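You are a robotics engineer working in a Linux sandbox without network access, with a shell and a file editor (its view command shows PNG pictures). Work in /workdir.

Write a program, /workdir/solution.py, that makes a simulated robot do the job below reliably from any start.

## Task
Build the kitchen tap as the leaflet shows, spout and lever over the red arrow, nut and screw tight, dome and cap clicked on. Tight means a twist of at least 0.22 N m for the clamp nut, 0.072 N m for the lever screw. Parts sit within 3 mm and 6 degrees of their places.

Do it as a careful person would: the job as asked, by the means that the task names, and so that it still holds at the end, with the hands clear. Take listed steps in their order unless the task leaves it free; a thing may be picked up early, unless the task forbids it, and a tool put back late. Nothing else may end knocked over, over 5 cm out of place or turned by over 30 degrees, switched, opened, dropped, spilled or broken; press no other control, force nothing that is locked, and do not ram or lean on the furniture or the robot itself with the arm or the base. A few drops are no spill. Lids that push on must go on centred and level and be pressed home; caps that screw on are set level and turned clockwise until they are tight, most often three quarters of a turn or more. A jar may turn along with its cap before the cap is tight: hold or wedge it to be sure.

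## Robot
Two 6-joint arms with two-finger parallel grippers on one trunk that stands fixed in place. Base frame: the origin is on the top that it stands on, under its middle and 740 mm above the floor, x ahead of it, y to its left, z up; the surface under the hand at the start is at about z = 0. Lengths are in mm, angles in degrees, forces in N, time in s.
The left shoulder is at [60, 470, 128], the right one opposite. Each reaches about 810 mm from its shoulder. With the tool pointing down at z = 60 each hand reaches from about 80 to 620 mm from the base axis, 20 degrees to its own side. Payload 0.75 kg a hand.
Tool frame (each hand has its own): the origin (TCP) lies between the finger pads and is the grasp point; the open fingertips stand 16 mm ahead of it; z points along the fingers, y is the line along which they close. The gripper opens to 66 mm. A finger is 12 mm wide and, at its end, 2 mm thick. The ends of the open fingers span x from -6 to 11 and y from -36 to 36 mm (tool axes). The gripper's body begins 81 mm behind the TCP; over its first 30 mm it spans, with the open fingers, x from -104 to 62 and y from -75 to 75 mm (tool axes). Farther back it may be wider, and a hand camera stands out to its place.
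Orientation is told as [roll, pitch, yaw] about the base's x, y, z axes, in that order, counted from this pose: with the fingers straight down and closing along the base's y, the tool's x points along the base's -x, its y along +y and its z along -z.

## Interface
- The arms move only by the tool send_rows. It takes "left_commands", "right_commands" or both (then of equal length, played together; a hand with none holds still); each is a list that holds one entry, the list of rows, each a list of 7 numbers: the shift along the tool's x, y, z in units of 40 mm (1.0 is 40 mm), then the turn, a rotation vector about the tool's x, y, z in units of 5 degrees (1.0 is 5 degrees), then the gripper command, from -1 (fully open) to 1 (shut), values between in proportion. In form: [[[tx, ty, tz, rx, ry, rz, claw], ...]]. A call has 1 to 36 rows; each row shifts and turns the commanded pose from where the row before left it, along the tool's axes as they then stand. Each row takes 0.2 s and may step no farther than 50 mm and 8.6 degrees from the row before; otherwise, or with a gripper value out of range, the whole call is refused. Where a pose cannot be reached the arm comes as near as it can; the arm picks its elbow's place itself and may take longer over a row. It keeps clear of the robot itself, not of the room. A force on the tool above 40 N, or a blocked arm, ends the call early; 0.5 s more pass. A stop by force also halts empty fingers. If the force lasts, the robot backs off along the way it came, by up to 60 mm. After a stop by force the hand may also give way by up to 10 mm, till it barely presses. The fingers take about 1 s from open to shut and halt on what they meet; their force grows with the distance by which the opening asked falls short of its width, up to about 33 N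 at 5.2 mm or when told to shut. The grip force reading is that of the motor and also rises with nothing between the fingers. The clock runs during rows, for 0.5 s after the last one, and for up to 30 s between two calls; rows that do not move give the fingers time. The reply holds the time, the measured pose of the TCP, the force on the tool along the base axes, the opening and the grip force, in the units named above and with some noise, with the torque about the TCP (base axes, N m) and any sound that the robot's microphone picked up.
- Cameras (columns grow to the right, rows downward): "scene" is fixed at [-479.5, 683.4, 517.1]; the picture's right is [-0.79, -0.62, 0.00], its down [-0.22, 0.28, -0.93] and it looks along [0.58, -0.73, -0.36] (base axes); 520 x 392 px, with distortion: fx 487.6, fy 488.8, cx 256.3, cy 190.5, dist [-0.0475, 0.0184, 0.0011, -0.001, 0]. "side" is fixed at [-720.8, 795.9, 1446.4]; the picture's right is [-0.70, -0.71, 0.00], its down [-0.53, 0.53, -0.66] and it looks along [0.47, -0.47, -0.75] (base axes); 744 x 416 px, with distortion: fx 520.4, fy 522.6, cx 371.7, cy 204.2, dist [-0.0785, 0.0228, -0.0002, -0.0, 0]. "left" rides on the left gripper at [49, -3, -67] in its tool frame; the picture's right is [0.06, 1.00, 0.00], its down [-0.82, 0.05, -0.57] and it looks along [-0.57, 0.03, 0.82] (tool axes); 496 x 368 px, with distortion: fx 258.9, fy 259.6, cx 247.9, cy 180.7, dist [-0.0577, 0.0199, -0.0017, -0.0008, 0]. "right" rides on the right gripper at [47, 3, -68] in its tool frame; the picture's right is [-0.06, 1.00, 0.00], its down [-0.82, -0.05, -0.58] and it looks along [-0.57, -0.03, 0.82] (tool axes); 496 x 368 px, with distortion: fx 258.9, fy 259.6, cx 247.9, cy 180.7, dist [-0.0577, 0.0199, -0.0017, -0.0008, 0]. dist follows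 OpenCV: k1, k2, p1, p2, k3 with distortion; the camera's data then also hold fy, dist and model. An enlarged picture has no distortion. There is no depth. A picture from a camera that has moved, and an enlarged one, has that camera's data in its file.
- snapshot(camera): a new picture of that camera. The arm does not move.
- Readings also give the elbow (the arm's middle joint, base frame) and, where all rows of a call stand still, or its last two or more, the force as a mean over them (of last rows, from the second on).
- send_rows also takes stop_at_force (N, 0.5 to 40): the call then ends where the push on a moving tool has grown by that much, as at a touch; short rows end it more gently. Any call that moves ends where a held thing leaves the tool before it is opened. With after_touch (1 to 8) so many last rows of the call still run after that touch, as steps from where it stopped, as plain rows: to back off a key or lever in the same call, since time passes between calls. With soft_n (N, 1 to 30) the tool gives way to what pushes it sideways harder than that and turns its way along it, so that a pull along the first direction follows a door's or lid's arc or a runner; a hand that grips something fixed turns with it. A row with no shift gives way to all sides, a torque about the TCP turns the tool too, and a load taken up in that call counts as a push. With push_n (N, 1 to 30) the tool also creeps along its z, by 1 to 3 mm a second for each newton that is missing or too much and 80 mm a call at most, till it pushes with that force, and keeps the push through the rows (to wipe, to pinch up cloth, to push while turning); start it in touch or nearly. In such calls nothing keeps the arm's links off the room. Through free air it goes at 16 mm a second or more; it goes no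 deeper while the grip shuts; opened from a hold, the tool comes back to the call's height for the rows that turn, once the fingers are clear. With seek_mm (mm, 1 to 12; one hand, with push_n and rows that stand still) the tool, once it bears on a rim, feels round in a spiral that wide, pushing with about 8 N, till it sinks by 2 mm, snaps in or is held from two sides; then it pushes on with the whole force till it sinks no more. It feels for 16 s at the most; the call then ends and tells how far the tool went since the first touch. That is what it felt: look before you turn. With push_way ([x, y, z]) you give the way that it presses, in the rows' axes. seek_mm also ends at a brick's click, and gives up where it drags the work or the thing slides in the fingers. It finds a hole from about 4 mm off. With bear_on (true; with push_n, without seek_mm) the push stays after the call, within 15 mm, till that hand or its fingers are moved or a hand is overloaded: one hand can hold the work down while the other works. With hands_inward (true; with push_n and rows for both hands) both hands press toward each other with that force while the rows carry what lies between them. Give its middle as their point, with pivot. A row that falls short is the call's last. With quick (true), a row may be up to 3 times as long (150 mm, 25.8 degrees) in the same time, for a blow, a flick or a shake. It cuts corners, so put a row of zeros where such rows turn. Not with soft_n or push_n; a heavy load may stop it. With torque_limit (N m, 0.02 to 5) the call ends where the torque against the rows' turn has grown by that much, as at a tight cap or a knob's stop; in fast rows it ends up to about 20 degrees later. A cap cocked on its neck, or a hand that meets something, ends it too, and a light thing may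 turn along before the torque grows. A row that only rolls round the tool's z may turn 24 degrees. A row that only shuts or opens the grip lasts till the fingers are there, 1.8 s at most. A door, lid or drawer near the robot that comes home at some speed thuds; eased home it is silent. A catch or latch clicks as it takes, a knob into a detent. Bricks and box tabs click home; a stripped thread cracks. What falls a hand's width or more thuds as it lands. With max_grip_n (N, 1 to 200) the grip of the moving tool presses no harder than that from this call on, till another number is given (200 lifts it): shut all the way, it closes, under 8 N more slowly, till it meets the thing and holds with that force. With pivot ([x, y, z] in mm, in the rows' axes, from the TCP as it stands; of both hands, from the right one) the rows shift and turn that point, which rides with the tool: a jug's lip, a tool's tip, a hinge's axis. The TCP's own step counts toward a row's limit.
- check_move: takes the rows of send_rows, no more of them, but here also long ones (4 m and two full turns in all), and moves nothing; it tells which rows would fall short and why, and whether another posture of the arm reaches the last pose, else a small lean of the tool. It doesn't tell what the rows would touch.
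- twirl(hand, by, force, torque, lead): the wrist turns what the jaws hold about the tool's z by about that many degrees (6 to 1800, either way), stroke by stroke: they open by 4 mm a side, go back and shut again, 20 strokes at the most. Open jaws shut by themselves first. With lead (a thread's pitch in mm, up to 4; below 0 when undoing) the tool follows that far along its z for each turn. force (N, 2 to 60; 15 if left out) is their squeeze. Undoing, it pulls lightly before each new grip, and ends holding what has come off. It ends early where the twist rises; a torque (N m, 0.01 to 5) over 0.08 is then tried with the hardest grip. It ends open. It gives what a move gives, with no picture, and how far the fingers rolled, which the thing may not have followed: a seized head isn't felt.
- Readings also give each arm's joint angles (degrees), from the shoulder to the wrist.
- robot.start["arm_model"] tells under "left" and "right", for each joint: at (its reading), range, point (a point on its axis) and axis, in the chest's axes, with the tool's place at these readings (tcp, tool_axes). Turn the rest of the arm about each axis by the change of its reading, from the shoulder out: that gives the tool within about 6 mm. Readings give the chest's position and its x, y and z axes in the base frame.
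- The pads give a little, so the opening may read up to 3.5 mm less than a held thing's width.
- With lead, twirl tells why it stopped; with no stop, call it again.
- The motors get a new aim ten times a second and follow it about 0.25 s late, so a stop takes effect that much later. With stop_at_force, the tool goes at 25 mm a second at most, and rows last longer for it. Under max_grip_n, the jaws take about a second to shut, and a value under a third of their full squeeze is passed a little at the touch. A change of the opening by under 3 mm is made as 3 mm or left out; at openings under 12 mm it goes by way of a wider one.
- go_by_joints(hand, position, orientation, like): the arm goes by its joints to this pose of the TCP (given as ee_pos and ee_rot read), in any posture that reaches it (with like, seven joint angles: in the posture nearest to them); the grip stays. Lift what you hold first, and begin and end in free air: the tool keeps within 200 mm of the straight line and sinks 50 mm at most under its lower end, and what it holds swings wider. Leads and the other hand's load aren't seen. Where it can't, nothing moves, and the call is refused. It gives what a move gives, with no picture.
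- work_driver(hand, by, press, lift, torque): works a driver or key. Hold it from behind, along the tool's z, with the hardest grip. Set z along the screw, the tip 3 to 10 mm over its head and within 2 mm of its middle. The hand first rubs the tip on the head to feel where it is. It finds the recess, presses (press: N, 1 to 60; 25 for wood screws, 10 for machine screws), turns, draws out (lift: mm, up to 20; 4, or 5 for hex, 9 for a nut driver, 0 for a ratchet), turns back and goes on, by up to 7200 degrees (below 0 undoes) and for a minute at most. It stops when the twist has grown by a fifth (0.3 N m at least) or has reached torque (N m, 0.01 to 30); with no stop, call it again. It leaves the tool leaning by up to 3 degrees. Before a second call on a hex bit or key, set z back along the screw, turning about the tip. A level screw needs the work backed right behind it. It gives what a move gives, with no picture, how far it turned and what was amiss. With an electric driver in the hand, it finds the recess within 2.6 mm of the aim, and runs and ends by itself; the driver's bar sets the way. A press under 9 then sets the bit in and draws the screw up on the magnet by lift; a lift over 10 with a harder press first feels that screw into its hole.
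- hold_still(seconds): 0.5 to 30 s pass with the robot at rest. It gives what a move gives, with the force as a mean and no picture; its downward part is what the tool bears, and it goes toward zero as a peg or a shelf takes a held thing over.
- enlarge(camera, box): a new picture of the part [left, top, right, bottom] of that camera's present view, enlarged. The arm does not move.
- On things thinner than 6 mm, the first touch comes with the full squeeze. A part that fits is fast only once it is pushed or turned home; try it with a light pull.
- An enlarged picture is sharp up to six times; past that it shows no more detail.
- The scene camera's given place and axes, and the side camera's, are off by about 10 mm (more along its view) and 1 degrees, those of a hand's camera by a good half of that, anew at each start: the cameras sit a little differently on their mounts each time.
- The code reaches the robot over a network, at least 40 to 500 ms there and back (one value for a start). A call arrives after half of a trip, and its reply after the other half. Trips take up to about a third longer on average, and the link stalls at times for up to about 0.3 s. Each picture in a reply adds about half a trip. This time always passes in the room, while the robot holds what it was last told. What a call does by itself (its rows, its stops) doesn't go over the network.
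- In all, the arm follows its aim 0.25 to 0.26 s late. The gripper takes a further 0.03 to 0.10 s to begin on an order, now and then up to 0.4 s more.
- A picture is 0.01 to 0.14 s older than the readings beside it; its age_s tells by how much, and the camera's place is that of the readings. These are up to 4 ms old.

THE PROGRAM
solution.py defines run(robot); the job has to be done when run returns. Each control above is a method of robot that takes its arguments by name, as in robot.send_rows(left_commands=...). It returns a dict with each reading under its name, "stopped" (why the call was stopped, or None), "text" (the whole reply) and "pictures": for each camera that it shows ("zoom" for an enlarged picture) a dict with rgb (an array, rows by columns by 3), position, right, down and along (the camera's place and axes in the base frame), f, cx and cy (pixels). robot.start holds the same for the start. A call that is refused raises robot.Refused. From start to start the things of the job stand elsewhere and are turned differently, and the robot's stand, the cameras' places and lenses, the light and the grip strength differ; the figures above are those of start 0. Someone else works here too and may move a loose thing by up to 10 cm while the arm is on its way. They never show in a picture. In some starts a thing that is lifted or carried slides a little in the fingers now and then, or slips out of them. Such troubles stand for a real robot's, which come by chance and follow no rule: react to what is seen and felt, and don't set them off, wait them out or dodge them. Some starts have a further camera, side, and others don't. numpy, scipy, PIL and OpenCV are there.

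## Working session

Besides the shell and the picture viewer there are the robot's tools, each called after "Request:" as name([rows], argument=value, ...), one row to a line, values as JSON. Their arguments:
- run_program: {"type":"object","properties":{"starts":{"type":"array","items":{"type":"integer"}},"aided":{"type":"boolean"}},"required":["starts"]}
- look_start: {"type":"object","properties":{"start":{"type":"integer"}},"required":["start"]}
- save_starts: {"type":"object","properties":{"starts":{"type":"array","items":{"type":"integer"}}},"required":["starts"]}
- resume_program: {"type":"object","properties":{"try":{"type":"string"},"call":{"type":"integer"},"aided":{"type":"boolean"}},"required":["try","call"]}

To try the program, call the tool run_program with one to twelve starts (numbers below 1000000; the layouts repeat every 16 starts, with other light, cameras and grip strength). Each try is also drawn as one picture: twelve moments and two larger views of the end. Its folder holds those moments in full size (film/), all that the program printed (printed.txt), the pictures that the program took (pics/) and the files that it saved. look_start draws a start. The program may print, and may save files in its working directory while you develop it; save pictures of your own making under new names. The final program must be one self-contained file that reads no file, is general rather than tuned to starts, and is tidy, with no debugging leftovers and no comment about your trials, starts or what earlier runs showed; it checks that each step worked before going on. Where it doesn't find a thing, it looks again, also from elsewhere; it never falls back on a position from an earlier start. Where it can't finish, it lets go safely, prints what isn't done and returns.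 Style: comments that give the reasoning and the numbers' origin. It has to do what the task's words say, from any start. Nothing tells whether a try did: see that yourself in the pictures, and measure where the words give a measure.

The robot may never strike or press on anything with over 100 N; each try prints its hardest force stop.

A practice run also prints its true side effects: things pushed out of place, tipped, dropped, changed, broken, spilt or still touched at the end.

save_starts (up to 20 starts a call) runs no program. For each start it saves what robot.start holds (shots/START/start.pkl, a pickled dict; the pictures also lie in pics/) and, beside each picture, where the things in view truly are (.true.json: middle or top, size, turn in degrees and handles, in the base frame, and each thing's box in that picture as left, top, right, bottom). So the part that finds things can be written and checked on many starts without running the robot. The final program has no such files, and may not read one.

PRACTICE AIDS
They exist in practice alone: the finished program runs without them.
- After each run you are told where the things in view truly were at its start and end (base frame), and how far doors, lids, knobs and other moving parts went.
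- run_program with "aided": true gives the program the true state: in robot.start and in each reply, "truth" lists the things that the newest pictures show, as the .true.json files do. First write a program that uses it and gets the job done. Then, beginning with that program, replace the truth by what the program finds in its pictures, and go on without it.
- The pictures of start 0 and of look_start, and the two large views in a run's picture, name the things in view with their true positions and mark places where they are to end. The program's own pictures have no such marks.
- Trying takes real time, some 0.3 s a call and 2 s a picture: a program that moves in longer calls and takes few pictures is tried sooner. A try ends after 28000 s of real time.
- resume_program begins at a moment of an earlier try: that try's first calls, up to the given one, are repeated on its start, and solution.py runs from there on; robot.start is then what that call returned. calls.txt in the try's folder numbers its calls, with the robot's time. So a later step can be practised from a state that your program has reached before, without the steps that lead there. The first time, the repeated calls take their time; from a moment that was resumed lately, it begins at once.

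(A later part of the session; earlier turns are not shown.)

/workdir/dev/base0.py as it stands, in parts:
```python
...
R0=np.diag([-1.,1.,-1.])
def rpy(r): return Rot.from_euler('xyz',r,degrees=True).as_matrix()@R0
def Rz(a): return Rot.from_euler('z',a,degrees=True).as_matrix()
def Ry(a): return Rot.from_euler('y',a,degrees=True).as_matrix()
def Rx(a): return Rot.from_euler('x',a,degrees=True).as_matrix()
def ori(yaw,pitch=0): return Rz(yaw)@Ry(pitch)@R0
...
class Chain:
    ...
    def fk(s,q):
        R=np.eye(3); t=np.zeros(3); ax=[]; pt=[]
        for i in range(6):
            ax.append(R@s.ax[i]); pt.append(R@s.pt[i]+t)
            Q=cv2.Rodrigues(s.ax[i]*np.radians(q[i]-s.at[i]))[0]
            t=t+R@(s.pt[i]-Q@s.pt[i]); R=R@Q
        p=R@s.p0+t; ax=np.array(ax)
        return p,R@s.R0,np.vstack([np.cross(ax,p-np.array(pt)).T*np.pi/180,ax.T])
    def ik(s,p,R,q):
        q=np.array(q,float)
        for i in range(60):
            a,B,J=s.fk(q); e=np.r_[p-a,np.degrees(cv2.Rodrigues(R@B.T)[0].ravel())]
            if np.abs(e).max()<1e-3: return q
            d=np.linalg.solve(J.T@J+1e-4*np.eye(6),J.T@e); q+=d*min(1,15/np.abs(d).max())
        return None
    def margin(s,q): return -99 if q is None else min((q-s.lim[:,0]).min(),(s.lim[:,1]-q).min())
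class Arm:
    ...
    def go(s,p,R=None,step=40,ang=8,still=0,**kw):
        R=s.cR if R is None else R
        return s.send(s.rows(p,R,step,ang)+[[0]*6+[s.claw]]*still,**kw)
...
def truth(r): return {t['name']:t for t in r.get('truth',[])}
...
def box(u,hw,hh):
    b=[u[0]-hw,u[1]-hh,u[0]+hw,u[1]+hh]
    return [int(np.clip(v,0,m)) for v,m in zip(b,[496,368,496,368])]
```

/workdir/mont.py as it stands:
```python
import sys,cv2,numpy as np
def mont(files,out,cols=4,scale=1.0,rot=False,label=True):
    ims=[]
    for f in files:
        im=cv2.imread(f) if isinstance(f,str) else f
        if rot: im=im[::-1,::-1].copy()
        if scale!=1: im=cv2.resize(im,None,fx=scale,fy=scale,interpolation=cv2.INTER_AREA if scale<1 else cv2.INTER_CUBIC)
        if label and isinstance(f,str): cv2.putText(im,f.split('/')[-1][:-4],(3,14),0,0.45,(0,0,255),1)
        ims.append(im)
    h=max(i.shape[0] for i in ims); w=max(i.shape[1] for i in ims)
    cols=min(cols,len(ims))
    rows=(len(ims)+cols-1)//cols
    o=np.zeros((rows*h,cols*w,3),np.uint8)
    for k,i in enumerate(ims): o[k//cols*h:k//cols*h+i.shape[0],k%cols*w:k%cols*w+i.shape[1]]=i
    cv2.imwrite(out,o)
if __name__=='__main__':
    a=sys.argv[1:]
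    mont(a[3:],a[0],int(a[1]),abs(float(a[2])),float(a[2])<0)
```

View /workdir/v/m.png

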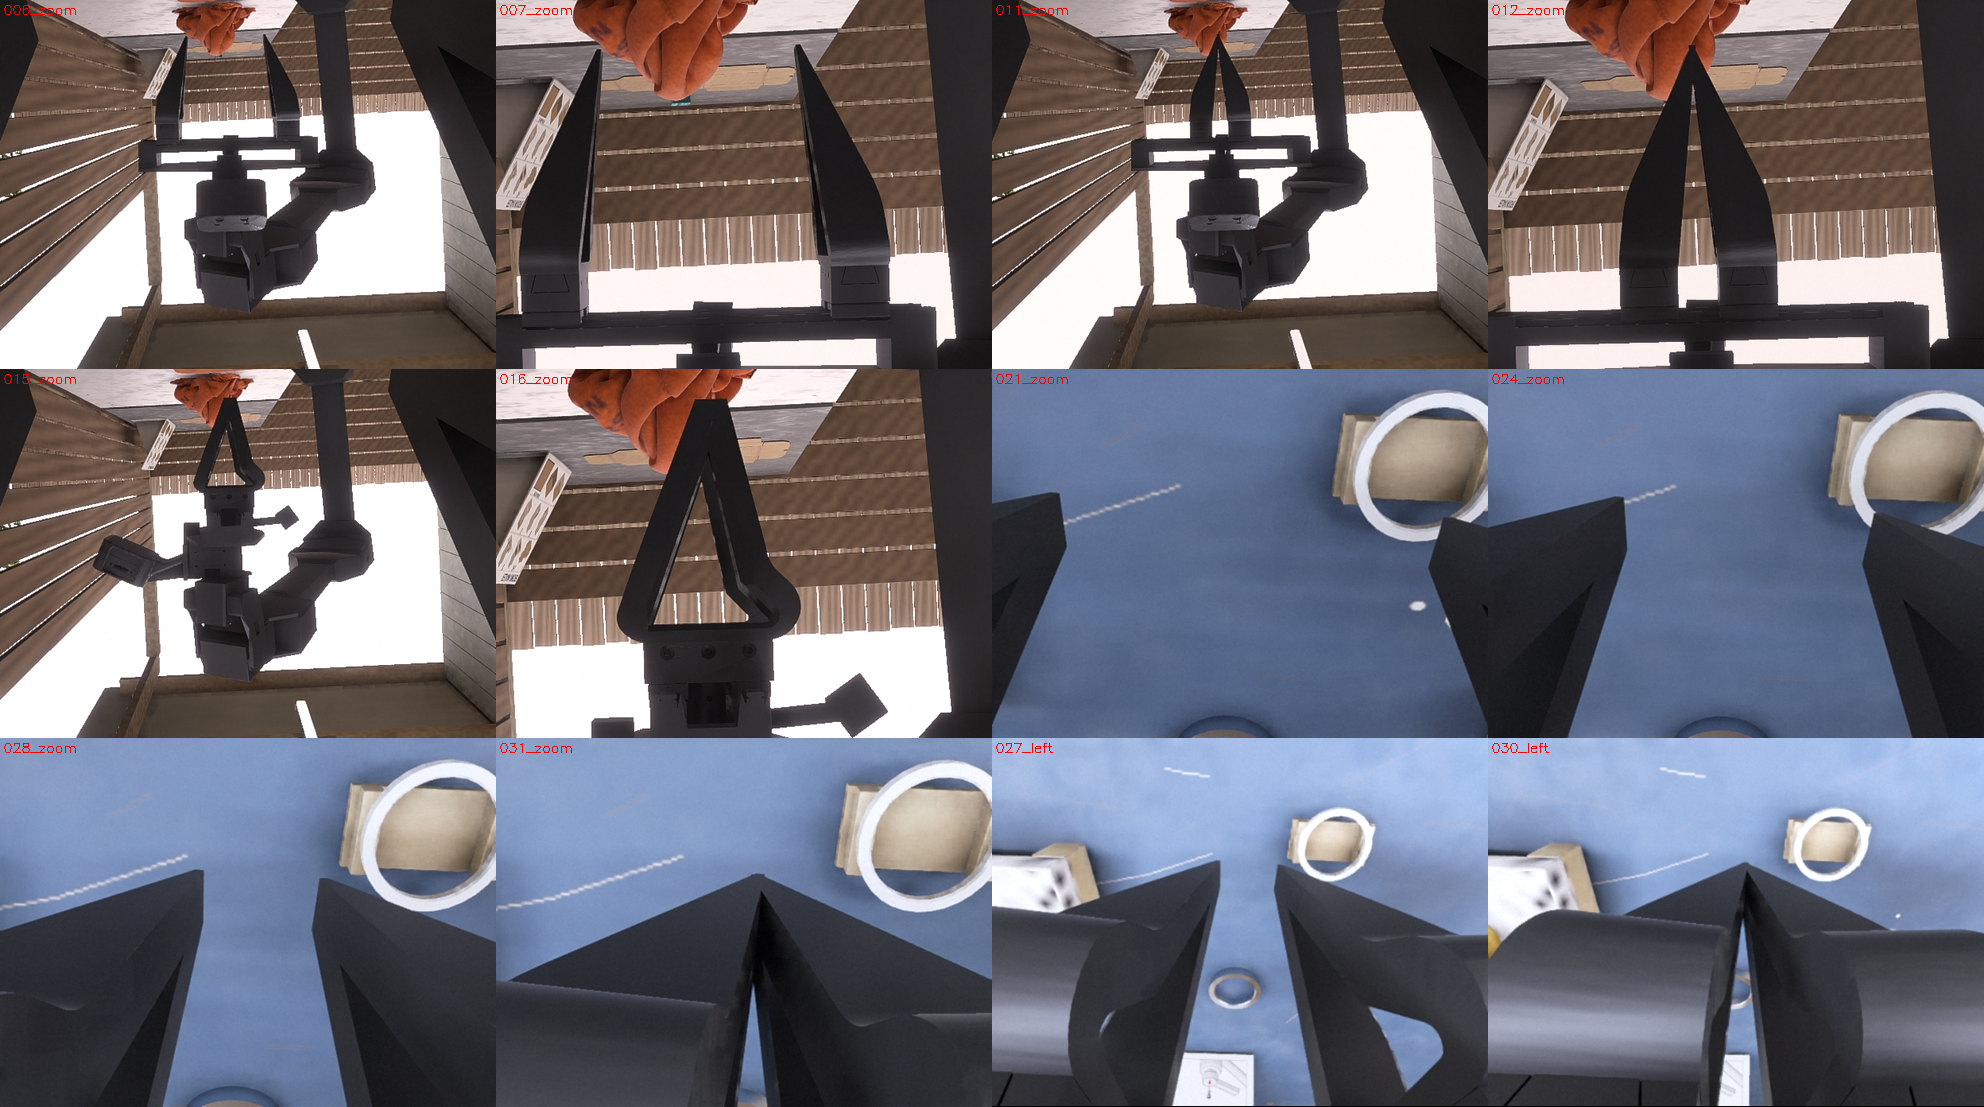

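```bash
cd /workdir
cat > dev/e3.py <<'E'
def main(robot):
    T=truth(robot.start)
    D=np.array(T['cross screwdriver']['centre']); B=np.array([D[0]-134,D[1]+255,60])
    L=Arm(robot,'left'); R=Arm(robot,'right')
    rng=np.random.default_rng(1)
    hand=np.array([[0,35,16],[0,-35,16],[60,0,-70],[-125,0,-110],[0,75,-85],[0,-75,-85],[-60,0,-110]])
    for A,O,sg in [(L,R,1),(R,L,-1)]:
        O.go([*O.cp[:2],max(O.cp[2],260)]); O.go([200,-400*sg,300],ori(0))
        n=0
        while n<45:
            p=np.array([rng.uniform(60,420),sg*rng.uniform(0,420),rng.uniform(150,280)])
            d=B-p-[0,0,70]
            yaw=np.degrees(np.arctan2(d[1],d[0]))+rng.uniform(-120,120)
            Rt=Rz(yaw)@Rx(rng.uniform(-25,25))@Ry(rng.uniform(-40,30))@R0
            if n%2: Rt=ori(yaw)
            c=p+Rt@[48,0,-67.5]; v=Rt.T@(B-c); a=v@[-0.57,0,0.82]; u=np.array([v[1]/a,v@[-0.82,0,-0.57]/a])*259+[248,181]
            h=85/a*259
            if a<100 or u[1]-h*0.6<0 or u[1]>300 or (abs(u[0]-248)+h*.7>95 and (u[1]+h*.7>125 or abs(u[0]-248)+h*.7>248)): continue
            ok=True; q=A.q
            rv=Rot.from_matrix(A.cR.T@Rt).as_rotvec()
            for t in np.linspace(0.05,1,20):
                pp=A.cp+(p-A.cp)*t; RR=A.cR@Rot.from_rotvec(rv*t).as_matrix(); q=A.ch.ik(pp,RR,q)
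                H=hand@RR.T+pp
                if A.ch.margin(q)<4 or q[4]<15 or q[2]>140 or ((np.linalg.norm(H[:,:2]-D[:2],axis=1)<80)&(H[:,2]<235)).any() or (np.linalg.norm(H[:,:2],axis=1)<100).any() or ((H[:,0]>470)&(H[:,2]<280)).any(): ok=False; break
            if not ok: continue
            A.go(p,Rt,still=3); n+=1
            robot.enlarge(camera=A.side,box=box(u,h*1.35+20,h+15))
    r=robot.enlarge(camera='right',box=[0,0,496,368]); print(r['text'])
E
cat dev/base0.py dev/e3.py > solution.py
```

```text
(no output)
```

Request:
run_program(starts=[15,2,9,14], aided=true)

```text
start 15: the program ran to its end; ended at 278 s after 185 calls; force stops 0; side effects: none; picture: runs/006_start15/film.png
truly, at the start (base frame, mm): base ring middle [379.0, 204.0, 5.0], turned 154.0 degrees; tap spout middle [63.0, 210.0, 28.0], turned -124.0 degrees; slip ring middle [215.0, 270.0, 15.0], turned -90.0 degrees; tap cartridge middle [476.0, -57.0, 33.0], turned 79.0 degrees; tap lever middle [452.0, -377.0, 7.0], turned 178.0 degrees; clamp nut middle [377.0, -58.0, 7.0], turned -143.0 degrees; dome cover middle [184.0, -150.0, 12.0], turned -42.0 degrees; lever screw middle [345.0, -210.0, 3.0], turned -63.0 degrees; lever cap middle [218.0, -428.0, 5.0], turned -45.0 degrees; cross screwdriver middle [409.0, -235.0, 106.0], turned 92.0 degrees; leaflet middle [611.0, 25.0, 133.0], turned -90.0 degrees
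truly, at the end (base frame, mm): base ring middle [379.0, 204.0, 5.0], turned 154.0 degrees; tap spout middle [63.0, 210.0, 28.0], turned -124.0 degrees; slip ring middle [215.0, 270.0, 15.0], turned -90.0 degrees; tap cartridge middle [476.0, -57.0, 33.0], turned 79.0 degrees; tap lever middle [452.0, -377.0, 7.0], turned 178.0 degrees; clamp nut middle [377.0, -58.0, 7.0], turned -143.0 degrees; dome cover middle [184.0, -150.0, 12.0], turned -42.0 degrees; lever screw middle [345.0, -210.0, 3.0], turned -63.0 degrees; lever cap middle [218.0, -428.0, 5.0], turned -45.0 degrees; cross screwdriver middle [409.0, -235.0, 106.0], turned 92.0 degrees; leaflet middle [611.0, 25.0, 133.0], turned -90.0 degrees
0.96 times; it has an f, cx and cy of its own

start 2: the program ran to its end; ended at 267 s after 185 calls; force stops 0; side effects: none; picture: runs/006_start2/film.png
truly, at the start (base frame, mm): base ring middle [159.0, 105.0, 5.0], turned 6.0 degrees; tap spout middle [444.0, 126.0, 28.0], turned -96.0 degrees; slip ring middle [265.0, 320.0, 15.0], turned -90.0 degrees; tap cartridge middle [409.0, -65.0, 33.0], turned 70.0 degrees; tap lever middle [295.0, -122.0, 7.0], turned 66.0 degrees; clamp nut middle [383.0, -225.0, 7.0], turned 61.0 degrees; dome cover middle [211.0, -181.0, 12.0], turned -175.0 degrees; lever screw middle [300.0, 176.0, 4.0], turned 25.0 degrees; lever cap middle [455.0, -282.0, 5.0], turned 128.0 degrees; cross screwdriver middle [459.0, -185.0, 106.0], turned 92.0 degrees; leaflet middle [625.0, 129.0, 133.0], turned -84.0 degrees
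truly, at the end (base frame, mm): base ring middle [159.0, 105.0, 5.0], turned 6.0 degrees; tap spout middle [444.0, 126.0, 28.0], turned -96.0 degrees; slip ring middle [265.0, 320.0, 15.0], turned -90.0 degrees; tap cartridge middle [409.0, -65.0, 33.0], turned 70.0 degrees; tap lever middle [295.0, -122.0, 7.0], turned 66.0 degrees; clamp nut middle [383.0, -225.0, 7.0], turned 61.0 degrees; dome cover middle [211.0, -181.0, 12.0], turned -175.0 degrees; lever screw middle [300.0, 176.0, 4.0], turned 25.0 degrees; lever cap middle [455.0, -282.0, 5.0], turned 128.0 degrees; cross screwdriver middle [459.0, -185.0, 106.0], turned 92.0 degrees
0.96 times; it has an f, cx and cy of its own

start 9: the program ran to its end; ended at 269 s after 185 calls; force stops 0; side effects: none; picture: runs/006_start9/film.png
truly, at the start (base frame, mm): base ring middle [292.0, 344.0, 5.0], turned -173.0 degrees; tap spout middle [343.0, 174.0, 28.0], turned 99.0 degrees; slip ring middle [210.0, 318.0, 15.0], turned -96.0 degrees; tap cartridge middle [132.0, 116.0, 33.0], turned 13.0 degrees; tap lever middle [260.0, -263.0, 7.0], turned 161.0 degrees; clamp nut middle [175.0, -65.0, 7.0], turned -102.0 degrees; dome cover middle [155.0, -220.0, 12.0], turned 180.0 degrees; lever screw middle [113.0, 9.0, 3.0], turned -95.0 degrees; lever cap middle [493.0, -64.0, 5.0], turned -9.0 degrees; cross screwdriver middle [409.0, -185.0, 106.0], turned 92.0 degrees; leaflet middle [550.0, 299.0, 133.0], turned -81.0 degrees
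truly, at the end (base frame, mm): base ring middle [292.0, 344.0, 5.0], turned -173.0 degrees; tap spout middle [343.0, 174.0, 28.0], turned 99.0 degrees; slip ring middle [210.0, 318.0, 15.0], turned -96.0 degrees; tap cartridge middle [132.0, 116.0, 33.0], turned 13.0 degrees; tap lever middle [260.0, -263.0, 7.0], turned 161.0 degrees; clamp nut middle [175.0, -65.0, 7.0], turned -102.0 degrees; dome cover middle [155.0, -220.0, 12.0], turned 180.0 degrees; lever screw middle [113.0, 9.0, 3.0], turned -95.0 degrees; lever cap middle [493.0, -64.0, 5.0], turned -9.0 degrees; cross screwdriver middle [409.0, -185.0, 106.0], turned 92.0 degrees; leaflet middle [550.0, 299.0, 133.0], turned -81.0 degrees
  >> ['left hand out of reach, approached as far as the arm can: row 2 (row 2: joint 5 at its end (1 is at the shoulder); short by 26.0 mm and 0.0 degrees)']
STOP None
0.96 times; it has an f, cx and cy of its own

start 14: the program ran to its end; ended at 276 s after 185 calls; force stops 0; side effects: none; picture: runs/006_start14/film.png
truly, at the start (base frame, mm): base ring middle [154.0, 236.0, 5.0], turned -32.0 degrees; tap spout middle [400.0, 183.0, 28.0], turned 83.0 degrees; slip ring middle [215.0, 270.0, 15.0], turned -90.0 degrees; tap cartridge middle [166.0, -90.0, 33.0], turned 78.0 degrees; tap lever middle [317.0, -387.0, 7.0], turned 74.0 degrees; clamp nut middle [359.0, 25.0, 7.0], turned -128.0 degrees; dome cover middle [246.0, -144.0, 12.0], turned -114.0 degrees; lever screw middle [469.0, -13.0, 3.0], turned 173.0 degrees; lever cap middle [402.0, -53.0, 5.0], turned -5.0 degrees; cross screwdriver middle [409.0, -234.0, 106.0], turned 92.0 degrees; leaflet middle [604.0, 63.0, 133.0], turned -93.0 degrees
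truly, at the end (base frame, mm): base ring middle [154.0, 236.0, 5.0], turned -32.0 degrees; tap spout middle [400.0, 183.0, 28.0], turned 83.0 degrees; slip ring middle [215.0, 270.0, 15.0], turned -90.0 degrees; tap cartridge middle [166.0, -90.0, 33.0], turned 78.0 degrees; tap lever middle [317.0, -387.0, 7.0], turned 74.0 degrees; clamp nut middle [359.0, 25.0, 7.0], turned -128.0 degrees; dome cover middle [246.0, -144.0, 12.0], turned -114.0 degrees; lever screw middle [469.0, -13.0, 3.0], turned 173.0 degrees; lever cap middle [402.0, -53.0, 5.0], turned -5.0 degrees; cross screwdriver middle [409.0, -234.0, 106.0], turned 92.0 degrees
0.96 times; it has an f, cx and cy of its own
```

```bash
cd /workdir; ls runs; python3 mont.py v/m.png 4 1 $(for d in runs/00[6-9]*; do ls $d/pics/*zoom.png | sed -n '2p;50p'; done)
```

```text
002_start15
003_start15
004_start15
005_start15
006_start14
006_start15
006_start2
006_start9
```

View /workdir/v/m.png

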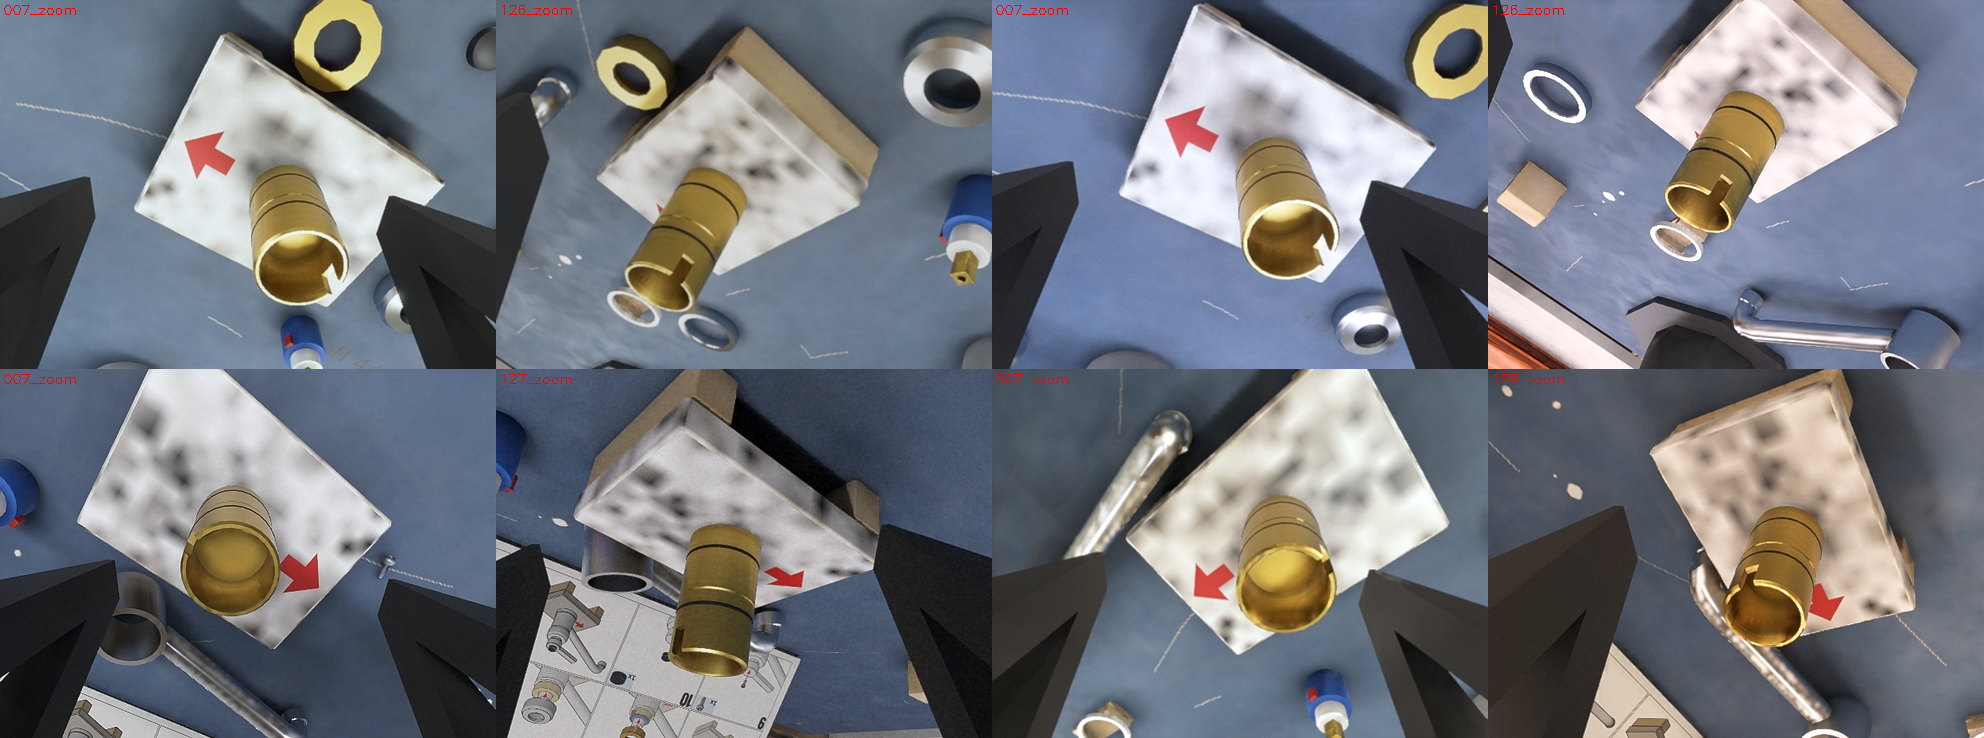

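```bash
cd /workdir; cat > dev/off.py <<'E'
import pickle,glob,cv2,numpy as np,sys,os
sys.path.insert(0,'/workdir/dev'); sys.path.insert(0,'/workdir')
from base0 import *
from mont import mont
np.set_printoptions(precision=2,suppress=True,linewidth=200)
class V: pass
def load(run):
    L=pickle.load(open(run+'/log.pkl','rb'))
    files=sorted([f for f in glob.glob(run+'/pics/*.png') if not os.path.basename(f).startswith('000')],key=lambda f:int(os.path.basename(f).split('_')[0]))
    out=[]; last=L[0][2]; k=0; prev=last
    for n,kw,r in L[1:]:
        if 'clock' in r: prev=last; last=r
        for c,p in r.get('pictures',{}).items():
            v=V(); v.file=files[k]; k+=1; v.rgb=cv2.imread(v.file)[:,:,::-1].copy(); v.side=kw['camera']; v.kind=c
            v.f=p['f']; v.c=np.array([p['cx'],p['cy']]); v.R=Rot.from_matrix(np.array([p['right'],p['down'],p['along']]).T).as_matrix(); v.p=np.array(p['position'])
            v.r=last; v.prev=prev; v.truth=truth(r); v.box=kw.get('box')
            if v.side in('left','right'):
                v.q=np.array(last[v.side+'_joint angles'])[Chain.J]; v.tp=np.array(last[v.side+'_ee_pos']); v.tR=rpy(last[v.side+'_ee_rot']); v.w=last[v.side+'_width']
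            out.append(v)
    return L,out
def pr(v,X,R=None,p=None):
    d=(np.atleast_2d(X)-(v.p if p is None else p))@(v.R if R is None else R); return v.c+v.f*d[:,:2]/d[:,2:]
def ray(v,u,R=None): d=(v.R if R is None else R)@np.r_[(np.array(u)-v.c)/v.f,1]; return d/np.linalg.norm(d)
def onz(v,u,z): d=ray(v,u); return v.p+d*(z-v.p[2])/d[2]
def tri(vs,us):
    A=np.zeros((3,3)); b=np.zeros(3)
    for v,u in zip(vs,us): d=ray(v,u); M=np.eye(3)-np.outer(d,d); A+=M; b+=M@v.p
    return np.linalg.solve(A,b)
E
cat > /tmp/c.py <<'E'
from off import *
for s in (15,2,9,14):
  L,vs=load(f'runs/006_start{s}')
  for side in('left','right'):
    a=[];u=[]
    for v in vs[:-1]:
        if v.side!=side: continue
        im=v.rgb.astype(float); m=((im[...,0]>1.9*im[...,1])&(im[...,0]>1.7*im[...,2])&(im[...,0]>90)).astype(np.uint8)
        n,l,st,c=cv2.connectedComponentsWithStats(m)
        if n>1:
            k=1+st[1:,4].argmax()
            if st[k,4]>500: a.append(v);u.append(c[k])
    print(s,side,len(a),tri(a,u))
    print('  mount',np.mean([v.tR.T@(v.p-v.tp) for v in a],0),np.std([v.tR.T@(v.p-v.tp) for v in a],0), Rot.from_matrix(a[0].tR.T@a[0].R).as_rotvec(degrees=True))
    ch=Chain(L[0][2],side); print('  fk',np.abs([ch.fk(v.q)[0]-v.tp for v in a]).max(0))
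  if s==15:
    v=vs[1]
    for p in [(204,4),(444,147),(330,281),(127,193),(173,120),(213,108),(208,122),(226,130),(216,152),(197,144),(190,158)]: print(onz(v,p,44))
    print(vs[-1].f,vs[-1].c,vs[-1].rgb.shape)
E
PYTHONPATH=dev python3 /tmp/c.py
```

```text
Traceback (most recent call last):
  File "/tmp/c.py", line 1, in <module>
    from off import *
  File "/workdir/dev/off.py", line 1, in <module>
    import pickle,glob,cv2,numpy as np,sys,os
ModuleNotFoundError: No module named 'cv2'
```

```bash
cd /workdir; echo $PYTHONPATH; sed -i '1i import sys; sys.path.insert(0,"/workdir/dev")' /tmp/c.py; python3 /tmp/c.py
```

```text
15 left 43 [286.98  56.15  48.14]
  mount [ 46.56  -3.18 -68.23] [0.12 0.15 0.16] [-28.01 -26.49  83.72]
  fk [0.5  0.63 0.66]
15 right 15 [278.25  28.5  133.77]
  mount [ 46.28   3.47 -68.26] [0.19 0.17 0.15] [-26.89 -28.61  90.31]
  fk [0.53 0.47 0.51]
[337.79  77.58  44.  ]
[339.42 -76.53  44.  ]
[229.34 -77.31  44.  ]
[227.49  75.43  44.  ]
[281.08  68.42  44.  ]
[297.05  51.73  44.  ]
[289.07  50.74  44.  ]
[289.79  39.76  44.  ]
[275.9   38.86  44.  ]
[275.05  50.7   44.  ]
[265.66  50.67  44.  ]
247.4 [247.  179.9] (369, 496, 3)
2 left 44 [331.08 110.36  44.5 ]
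  mount [ 46.58  -3.19 -68.24] [0.15 0.14 0.16] [-27.98 -26.43  83.61]
  fk [0.49 0.65 0.61]
2 right 17 [292.54  38.4  152.88]
  mount [ 46.28   3.32 -68.25] [0.16 0.13 0.19] [-26.88 -28.4   90.16]
  fk [0.5  0.48 0.62]
9 left 45 [269.1  104.15  53.37]
  mount [ 46.55  -3.19 -68.23] [0.15 0.18 0.17] [-28.05 -26.52  83.64]
  fk [0.5  0.55 0.73]
9 right 5 [258.59 123.19  62.3 ]
  mount [ 46.2    3.4  -68.28] [0.09 0.04 0.15] [-26.99 -28.48  90.23]
  fk [0.29 0.26 0.47]
14 left 43 [275.71  41.19  49.42]
  mount [ 46.56  -3.19 -68.25] [0.15 0.14 0.18] [-28.2  -26.51  83.62]
  fk [0.72 0.5  0.7 ]
14 right 11 [275.28  75.61  64.98]
  mount [ 46.24   3.47 -68.23] [0.14 0.17 0.13] [-26.74 -28.6   90.25]
  fk [0.53 0.46 0.41]
```

```bash
cd /workdir; cat > dev/st1.py <<'E'
import sys; sys.path.insert(0,"/workdir/dev")
from off import *
from scipy.optimize import least_squares
from scipy import ndimage as ndi
names='hx y0 y1 zt th atip abase atail ahw atw rb ztop rin zo1 zo2 ch'.split()
D0=dict(hx=50,y0=-70,y1=70,zt=52,th=16,atip=63,abase=46.5,atail=36,ahw=14.5,atw=6.4,rb=20,ztop=125,rin=18,zo1=66,zo2=98,ch=1.)
def seg(a,b,n): 
    a=np.array(a,float);b=np.array(b,float); t=np.linspace(.1,.9,n)[:,None]; return a+(b-a)*t,np.tile((b-a)/np.linalg.norm(b-a),(n,1))
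def model(D,c):
    """c camera in the stand frame (fixes topology). returns X,T,Out,kind"""
    X=[];T=[];O=[];K=[]
    def add(x,t,o,k): X.append(x);T.append(t);O.append(np.broadcast_to(o,x.shape));K.append(np.full(len(x),k))
    zt=D['zt']
    P=[(0,D['atip']),(-D['ahw'],D['abase']),(-D['atw'],D['abase']),(-D['atw'],D['atail']),(D['atw'],D['atail']),(D['atw'],D['abase']),(D['ahw'],D['abase'])]
    for i in range(7):
        x,t=seg([*P[i],zt],[*P[(i+1)%7],zt],[9,3,5,6,5,3,9][i]); add(x,t,np.cross(t,[0,0,1]),0)
    P=[(D['hx'],D['y1']),(-D['hx'],D['y1']),(-D['hx'],D['y0']),(D['hx'],D['y0'])]
    N=[(0,1,0),(-1,0,0),(0,-1,0),(1,0,0)]
    for i in range(4):
        x,t=seg([*P[i],zt],[*P[(i+1)%4],zt],20); n=np.array(N[i],float)
        side=c@n-[70,50,70,50][i]; up=c[2]-52
        if side<0:
            if -side>up: x=x-n*D['ch']
            else: x=x-[0,0,D['ch']]
            add(x,t,n,1)
    a0=np.arctan2(c[1],c[0]); da=np.arccos(min(1,20/np.hypot(*c[:2])))
    for a in (a0+da,a0-da):
        n=np.array([np.cos(a),np.sin(a),0])
        if da>0.5: x,t=seg(n*D['rb']+[0,0,zt],n*D['rb']+[0,0,D['ztop']],16); add(x,t,n,2)
    def arc(r,z,a,b,n):
        a=np.linspace(a,b,n); a=a[np.sin(a)>-0.96]; e=np.c_[np.cos(a),np.sin(a),0*a]; return e*r+[0,0,z],np.cross([0,0,1],e),e
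    x,t,e=arc(D['rb'],D['ztop'],a0+da+.1,a0+2*np.pi-da-.1,30); add(x,t,e,3)
    if da>0.9:
        x,t,e=arc(D['rb'],zt,a0-da+.1,a0+da-.1,20); add(x,t,e,4)
    return np.vstack(X),np.vstack(T),np.vstack(O),np.concatenate(K)
def chans(v):
    im=cv2.GaussianBlur(v.rgb.astype(np.float32),(0,0),0.7); r,g,b=im.transpose(2,0,1)
    y=(r+g)/2-b
    return [r-g,r,y,y,y]
def match(v,D,R,p,reach):
    X,T,O,K=model(D,v.c0); u=pr(v,X,R,p); t=pr(v,X+T*.1,R,p)-u; t/=np.linalg.norm(t,axis=1)[:,None]; n=np.c_[t[:,1],-t[:,0]]
    n*=np.sign(((pr(v,X+O*.1,R,p)-u)*n).sum(1))[:,None]
    s=np.arange(-reach-1,reach+1.01,.5); g=u[:,None]+n[:,None]*s[None,:,None]
    prof=np.zeros(g.shape[:2])
    for k in range(5):
        if (K==k).any(): prof[K==k]=ndi.map_coordinates(v.ch[k],[g[K==k][...,1],g[K==k][...,0]],order=1,mode='nearest')
    d=prof[:,:-2]-prof[:,2:]; j=d[:,1:-1].argmax(1)+1; i=np.arange(len(j)); a,b,c=d[i,j-1],d[i,j],d[i,j+1]
    off=s[j+1]+.5*np.clip(.5*(a-c)/np.minimum(a-2*b+c,-1e-6),-1,1)
    ok=(b>8)&(u>3).all(1)&(u<np.array(v.rgb.shape[1::-1])-4).all(1)
    aa=np.linspace(0,6.28,24); e=np.c_[np.cos(aa),np.sin(aa),0*aa]*22
    hull=cv2.convexHull(pr(v,np.vstack([e+[0,0,D['zt']],e+[0,0,D['ztop']+2]]),R,p).astype(np.float32))
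    for i in np.where(K<2)[0]:
        if cv2.pointPolygonTest(hull,tuple(u[i]),False)>0: ok[i]=False
    return u+n*off[:,None],n,ok,K
def pose(v,x): Q=Rot.from_rotvec(x[:3],degrees=True).as_matrix(); c=np.array([0,0,70]); return Q@v.Rs,Q@(v.ps-c)+c+x[3:]
def fitview(v,D,reaches):
    for reach in reaches:
        v.c0=v.ps.copy(); m,n,ok,K=match(v,D,v.Rs,v.ps,reach); X=model(D,v.c0)[0]
        f=lambda x: np.r_[((pr(v,X,*pose(v,x))-m)*n).sum(1)[ok],x*reach*.03]
        r=least_squares(f,np.zeros(6),loss='soft_l1' if reach>4 else 'cauchy',f_scale=max(.3,reach/10)); v.Rs,v.ps=pose(v,r.x)
    v.m,v.n,v.K=m,n,K; res=((pr(v,X,v.Rs,v.ps)-m)*n).sum(1); v.ok=ok&(np.abs(res)<reach/2); v.res=res
def init(v,D,B):
    v.ch=chans(v); v.Rs=v.R.copy(); v.ps=v.p-B
    # shift by yellow body
    aa=np.linspace(0,6.28,24); e=np.c_[np.cos(aa),np.sin(aa),0*aa]*20
    hull=cv2.convexHull(pr(v,np.vstack([e+[0,0,D['zt']],e+[0,0,D['ztop']]]),v.Rs,v.ps).astype(np.int32))
    m=np.zeros(v.rgb.shape[:2],np.float32); cv2.fillConvexPoly(m,hull,1)
    y=(v.ch[2]>0.42*v.rgb[...,0]+3).astype(np.float32)
    c=cv2.matchTemplate(np.pad(y,80),m,cv2.TM_CCORR); sh=np.array(cv2.minMaxLoc(c)[3])-80
    v.ps=v.ps-v.R[:,:2]@sh/v.f*(([0,0,90]-v.ps)@v.R[:,2])
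def dims(vs,D,free):
    A=0;b=0
    for v in vs:
        f=lambda x,D: ((pr(v,model(D,v.c0)[0],*pose(v,x))-v.m)*v.n).sum(1)[v.ok]
        r=f(np.zeros(6),D); w=1/np.sqrt(1+(r/max(.3,np.median(abs(r))*2))**2)
        Jp=np.array([(f(e*.01,D)-r)/.01 for e in np.eye(6)]).T*w[:,None]
        Jd=np.array([(f(np.zeros(6),{**D,k:D[k]+.01})-r)/.01 for k in free]).T*w[:,None]
        Jd-=Jp@np.linalg.lstsq(Jp,Jd,rcond=None)[0]; A=A+Jd.T@Jd; b=b-Jd.T@(r*w)
    d=np.linalg.solve(A+1e-1*np.eye(len(free)),b)
    return {**D,**{k:D[k]+x for k,x in zip(free,d)}}
def draw(v,D):
    im=v.rgb[:,:,::-1].copy()
    for u,o in zip(pr(v,model(D,v.c0)[0],v.Rs,v.ps),v.ok): cv2.circle(im,tuple(np.round(u).astype(int)),1,(0,255,0) if o else (255,0,255),-1)
    return im
if __name__=='__main__':
    L,vs=load('runs/006_start15'); vs=vs[:-1]; D=dict(D0)
    for v in vs: init(v,D,np.array([280,-2,0])); fitview(v,D,[25,20,14])
    free='hx y0 atip abase atail ahw atw rb ztop'.split()
    for reach in [14,14,10,8,6,4,3,3]:
        D=dims([v for v in vs if v.ok.mean()>.6],D,free+['ch']*(reach<5))
        for v in vs: fitview(v,D,[reach])
        print({k:round(float(x),2) for k,x in D.items()},np.median([v.ok.mean() for v in vs]),np.median([np.median(abs(v.res[v.ok])) for v in vs]))
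    mont([draw(v,D) for v in vs[::12]],'v/m.png')
E
time python3 dev/st1.py
```

```text
{'hx': 51.1, 'y0': -69.43, 'y1': 70.0, 'zt': 52.0, 'th': 16.0, 'atip': 62.77, 'abase': 47.62, 'atail': 35.2, 'ahw': 14.99, 'atw': 5.01, 'rb': 19.24, 'ztop': 121.66, 'rin': 18.0, 'zo1': 66.0, 'zo2': 98.0, 'ch': 1.0} 0.8389830508474576 0.29901482530763523
{'hx': 51.03, 'y0': -69.28, 'y1': 70.0, 'zt': 52.0, 'th': 16.0, 'atip': 62.74, 'abase': 47.6, 'atail': 35.11, 'ahw': 14.97, 'atw': 4.98, 'rb': 19.14, 'ztop': 121.35, 'rin': 18.0, 'zo1': 66.0, 'zo2': 98.0, 'ch': 1.0} 0.840757870821162 0.2565583904103103
{'hx': 51.01, 'y0': -69.21, 'y1': 70.0, 'zt': 52.0, 'th': 16.0, 'atip': 62.7, 'abase': 47.55, 'atail': 35.06, 'ahw': 14.98, 'atw': 4.97, 'rb': 19.12, 'ztop': 121.27, 'rin': 18.0, 'zo1': 66.0, 'zo2': 98.0, 'ch': 1.0} 0.8358006150325394 0.2420834192203114
{'hx': 50.99, 'y0': -69.17, 'y1': 70.0, 'zt': 52.0, 'th': 16.0, 'atip': 62.68, 'abase': 47.55, 'atail': 35.06, 'ahw': 14.97, 'atw': 4.97, 'rb': 19.12, 'ztop': 121.21, 'rin': 18.0, 'zo1': 66.0, 'zo2': 98.0, 'ch': 1.0} 0.834939127630412 0.2401524908982834
{'hx': 50.95, 'y0': -69.1, 'y1': 70.0, 'zt': 52.0, 'th': 16.0, 'atip': 62.72, 'abase': 47.56, 'atail': 35.05, 'ahw': 14.97, 'atw': 4.97, 'rb': 19.11, 'ztop': 121.14, 'rin': 18.0, 'zo1': 66.0, 'zo2': 98.0, 'ch': 1.0} 0.8285697008788196 0.23474471982377687
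{'hx': 50.99, 'y0': -69.14, 'y1': 70.0, 'zt': 52.0, 'th': 16.0, 'atip': 62.32, 'abase': 47.28, 'atail': 34.86, 'ahw': 14.87, 'atw': 4.94, 'rb': 19.02, 'ztop': 120.74, 'rin': 18.0, 'zo1': 66.0, 'zo2': 98.0, 'ch': 1.99} 0.8158913166169475 0.17525784824856824
{'hx': 50.95, 'y0': -69.1, 'y1': 70.0, 'zt': 52.0, 'th': 16.0, 'atip': 62.24, 'abase': 47.24, 'atail': 34.83, 'ahw': 14.82, 'atw': 4.94, 'rb': 18.99, 'ztop': 120.59, 'rin': 18.0, 'zo1': 66.0, 'zo2': 98.0, 'ch': 2.23} 0.8193953607916211 0.16276846071141443
{'hx': 50.93, 'y0': -69.07, 'y1': 70.0, 'zt': 52.0, 'th': 16.0, 'atip': 62.2, 'abase': 47.23, 'atail': 34.82, 'ahw': 14.78, 'atw': 4.93, 'rb': 18.98, 'ztop': 120.52, 'rin': 18.0, 'zo1': 66.0, 'zo2': 98.0, 'ch': 2.32} 0.8193953607916211 0.15930352272787343
real	0m19.739s
user	0m19.061s
sys	0m0.796s
```

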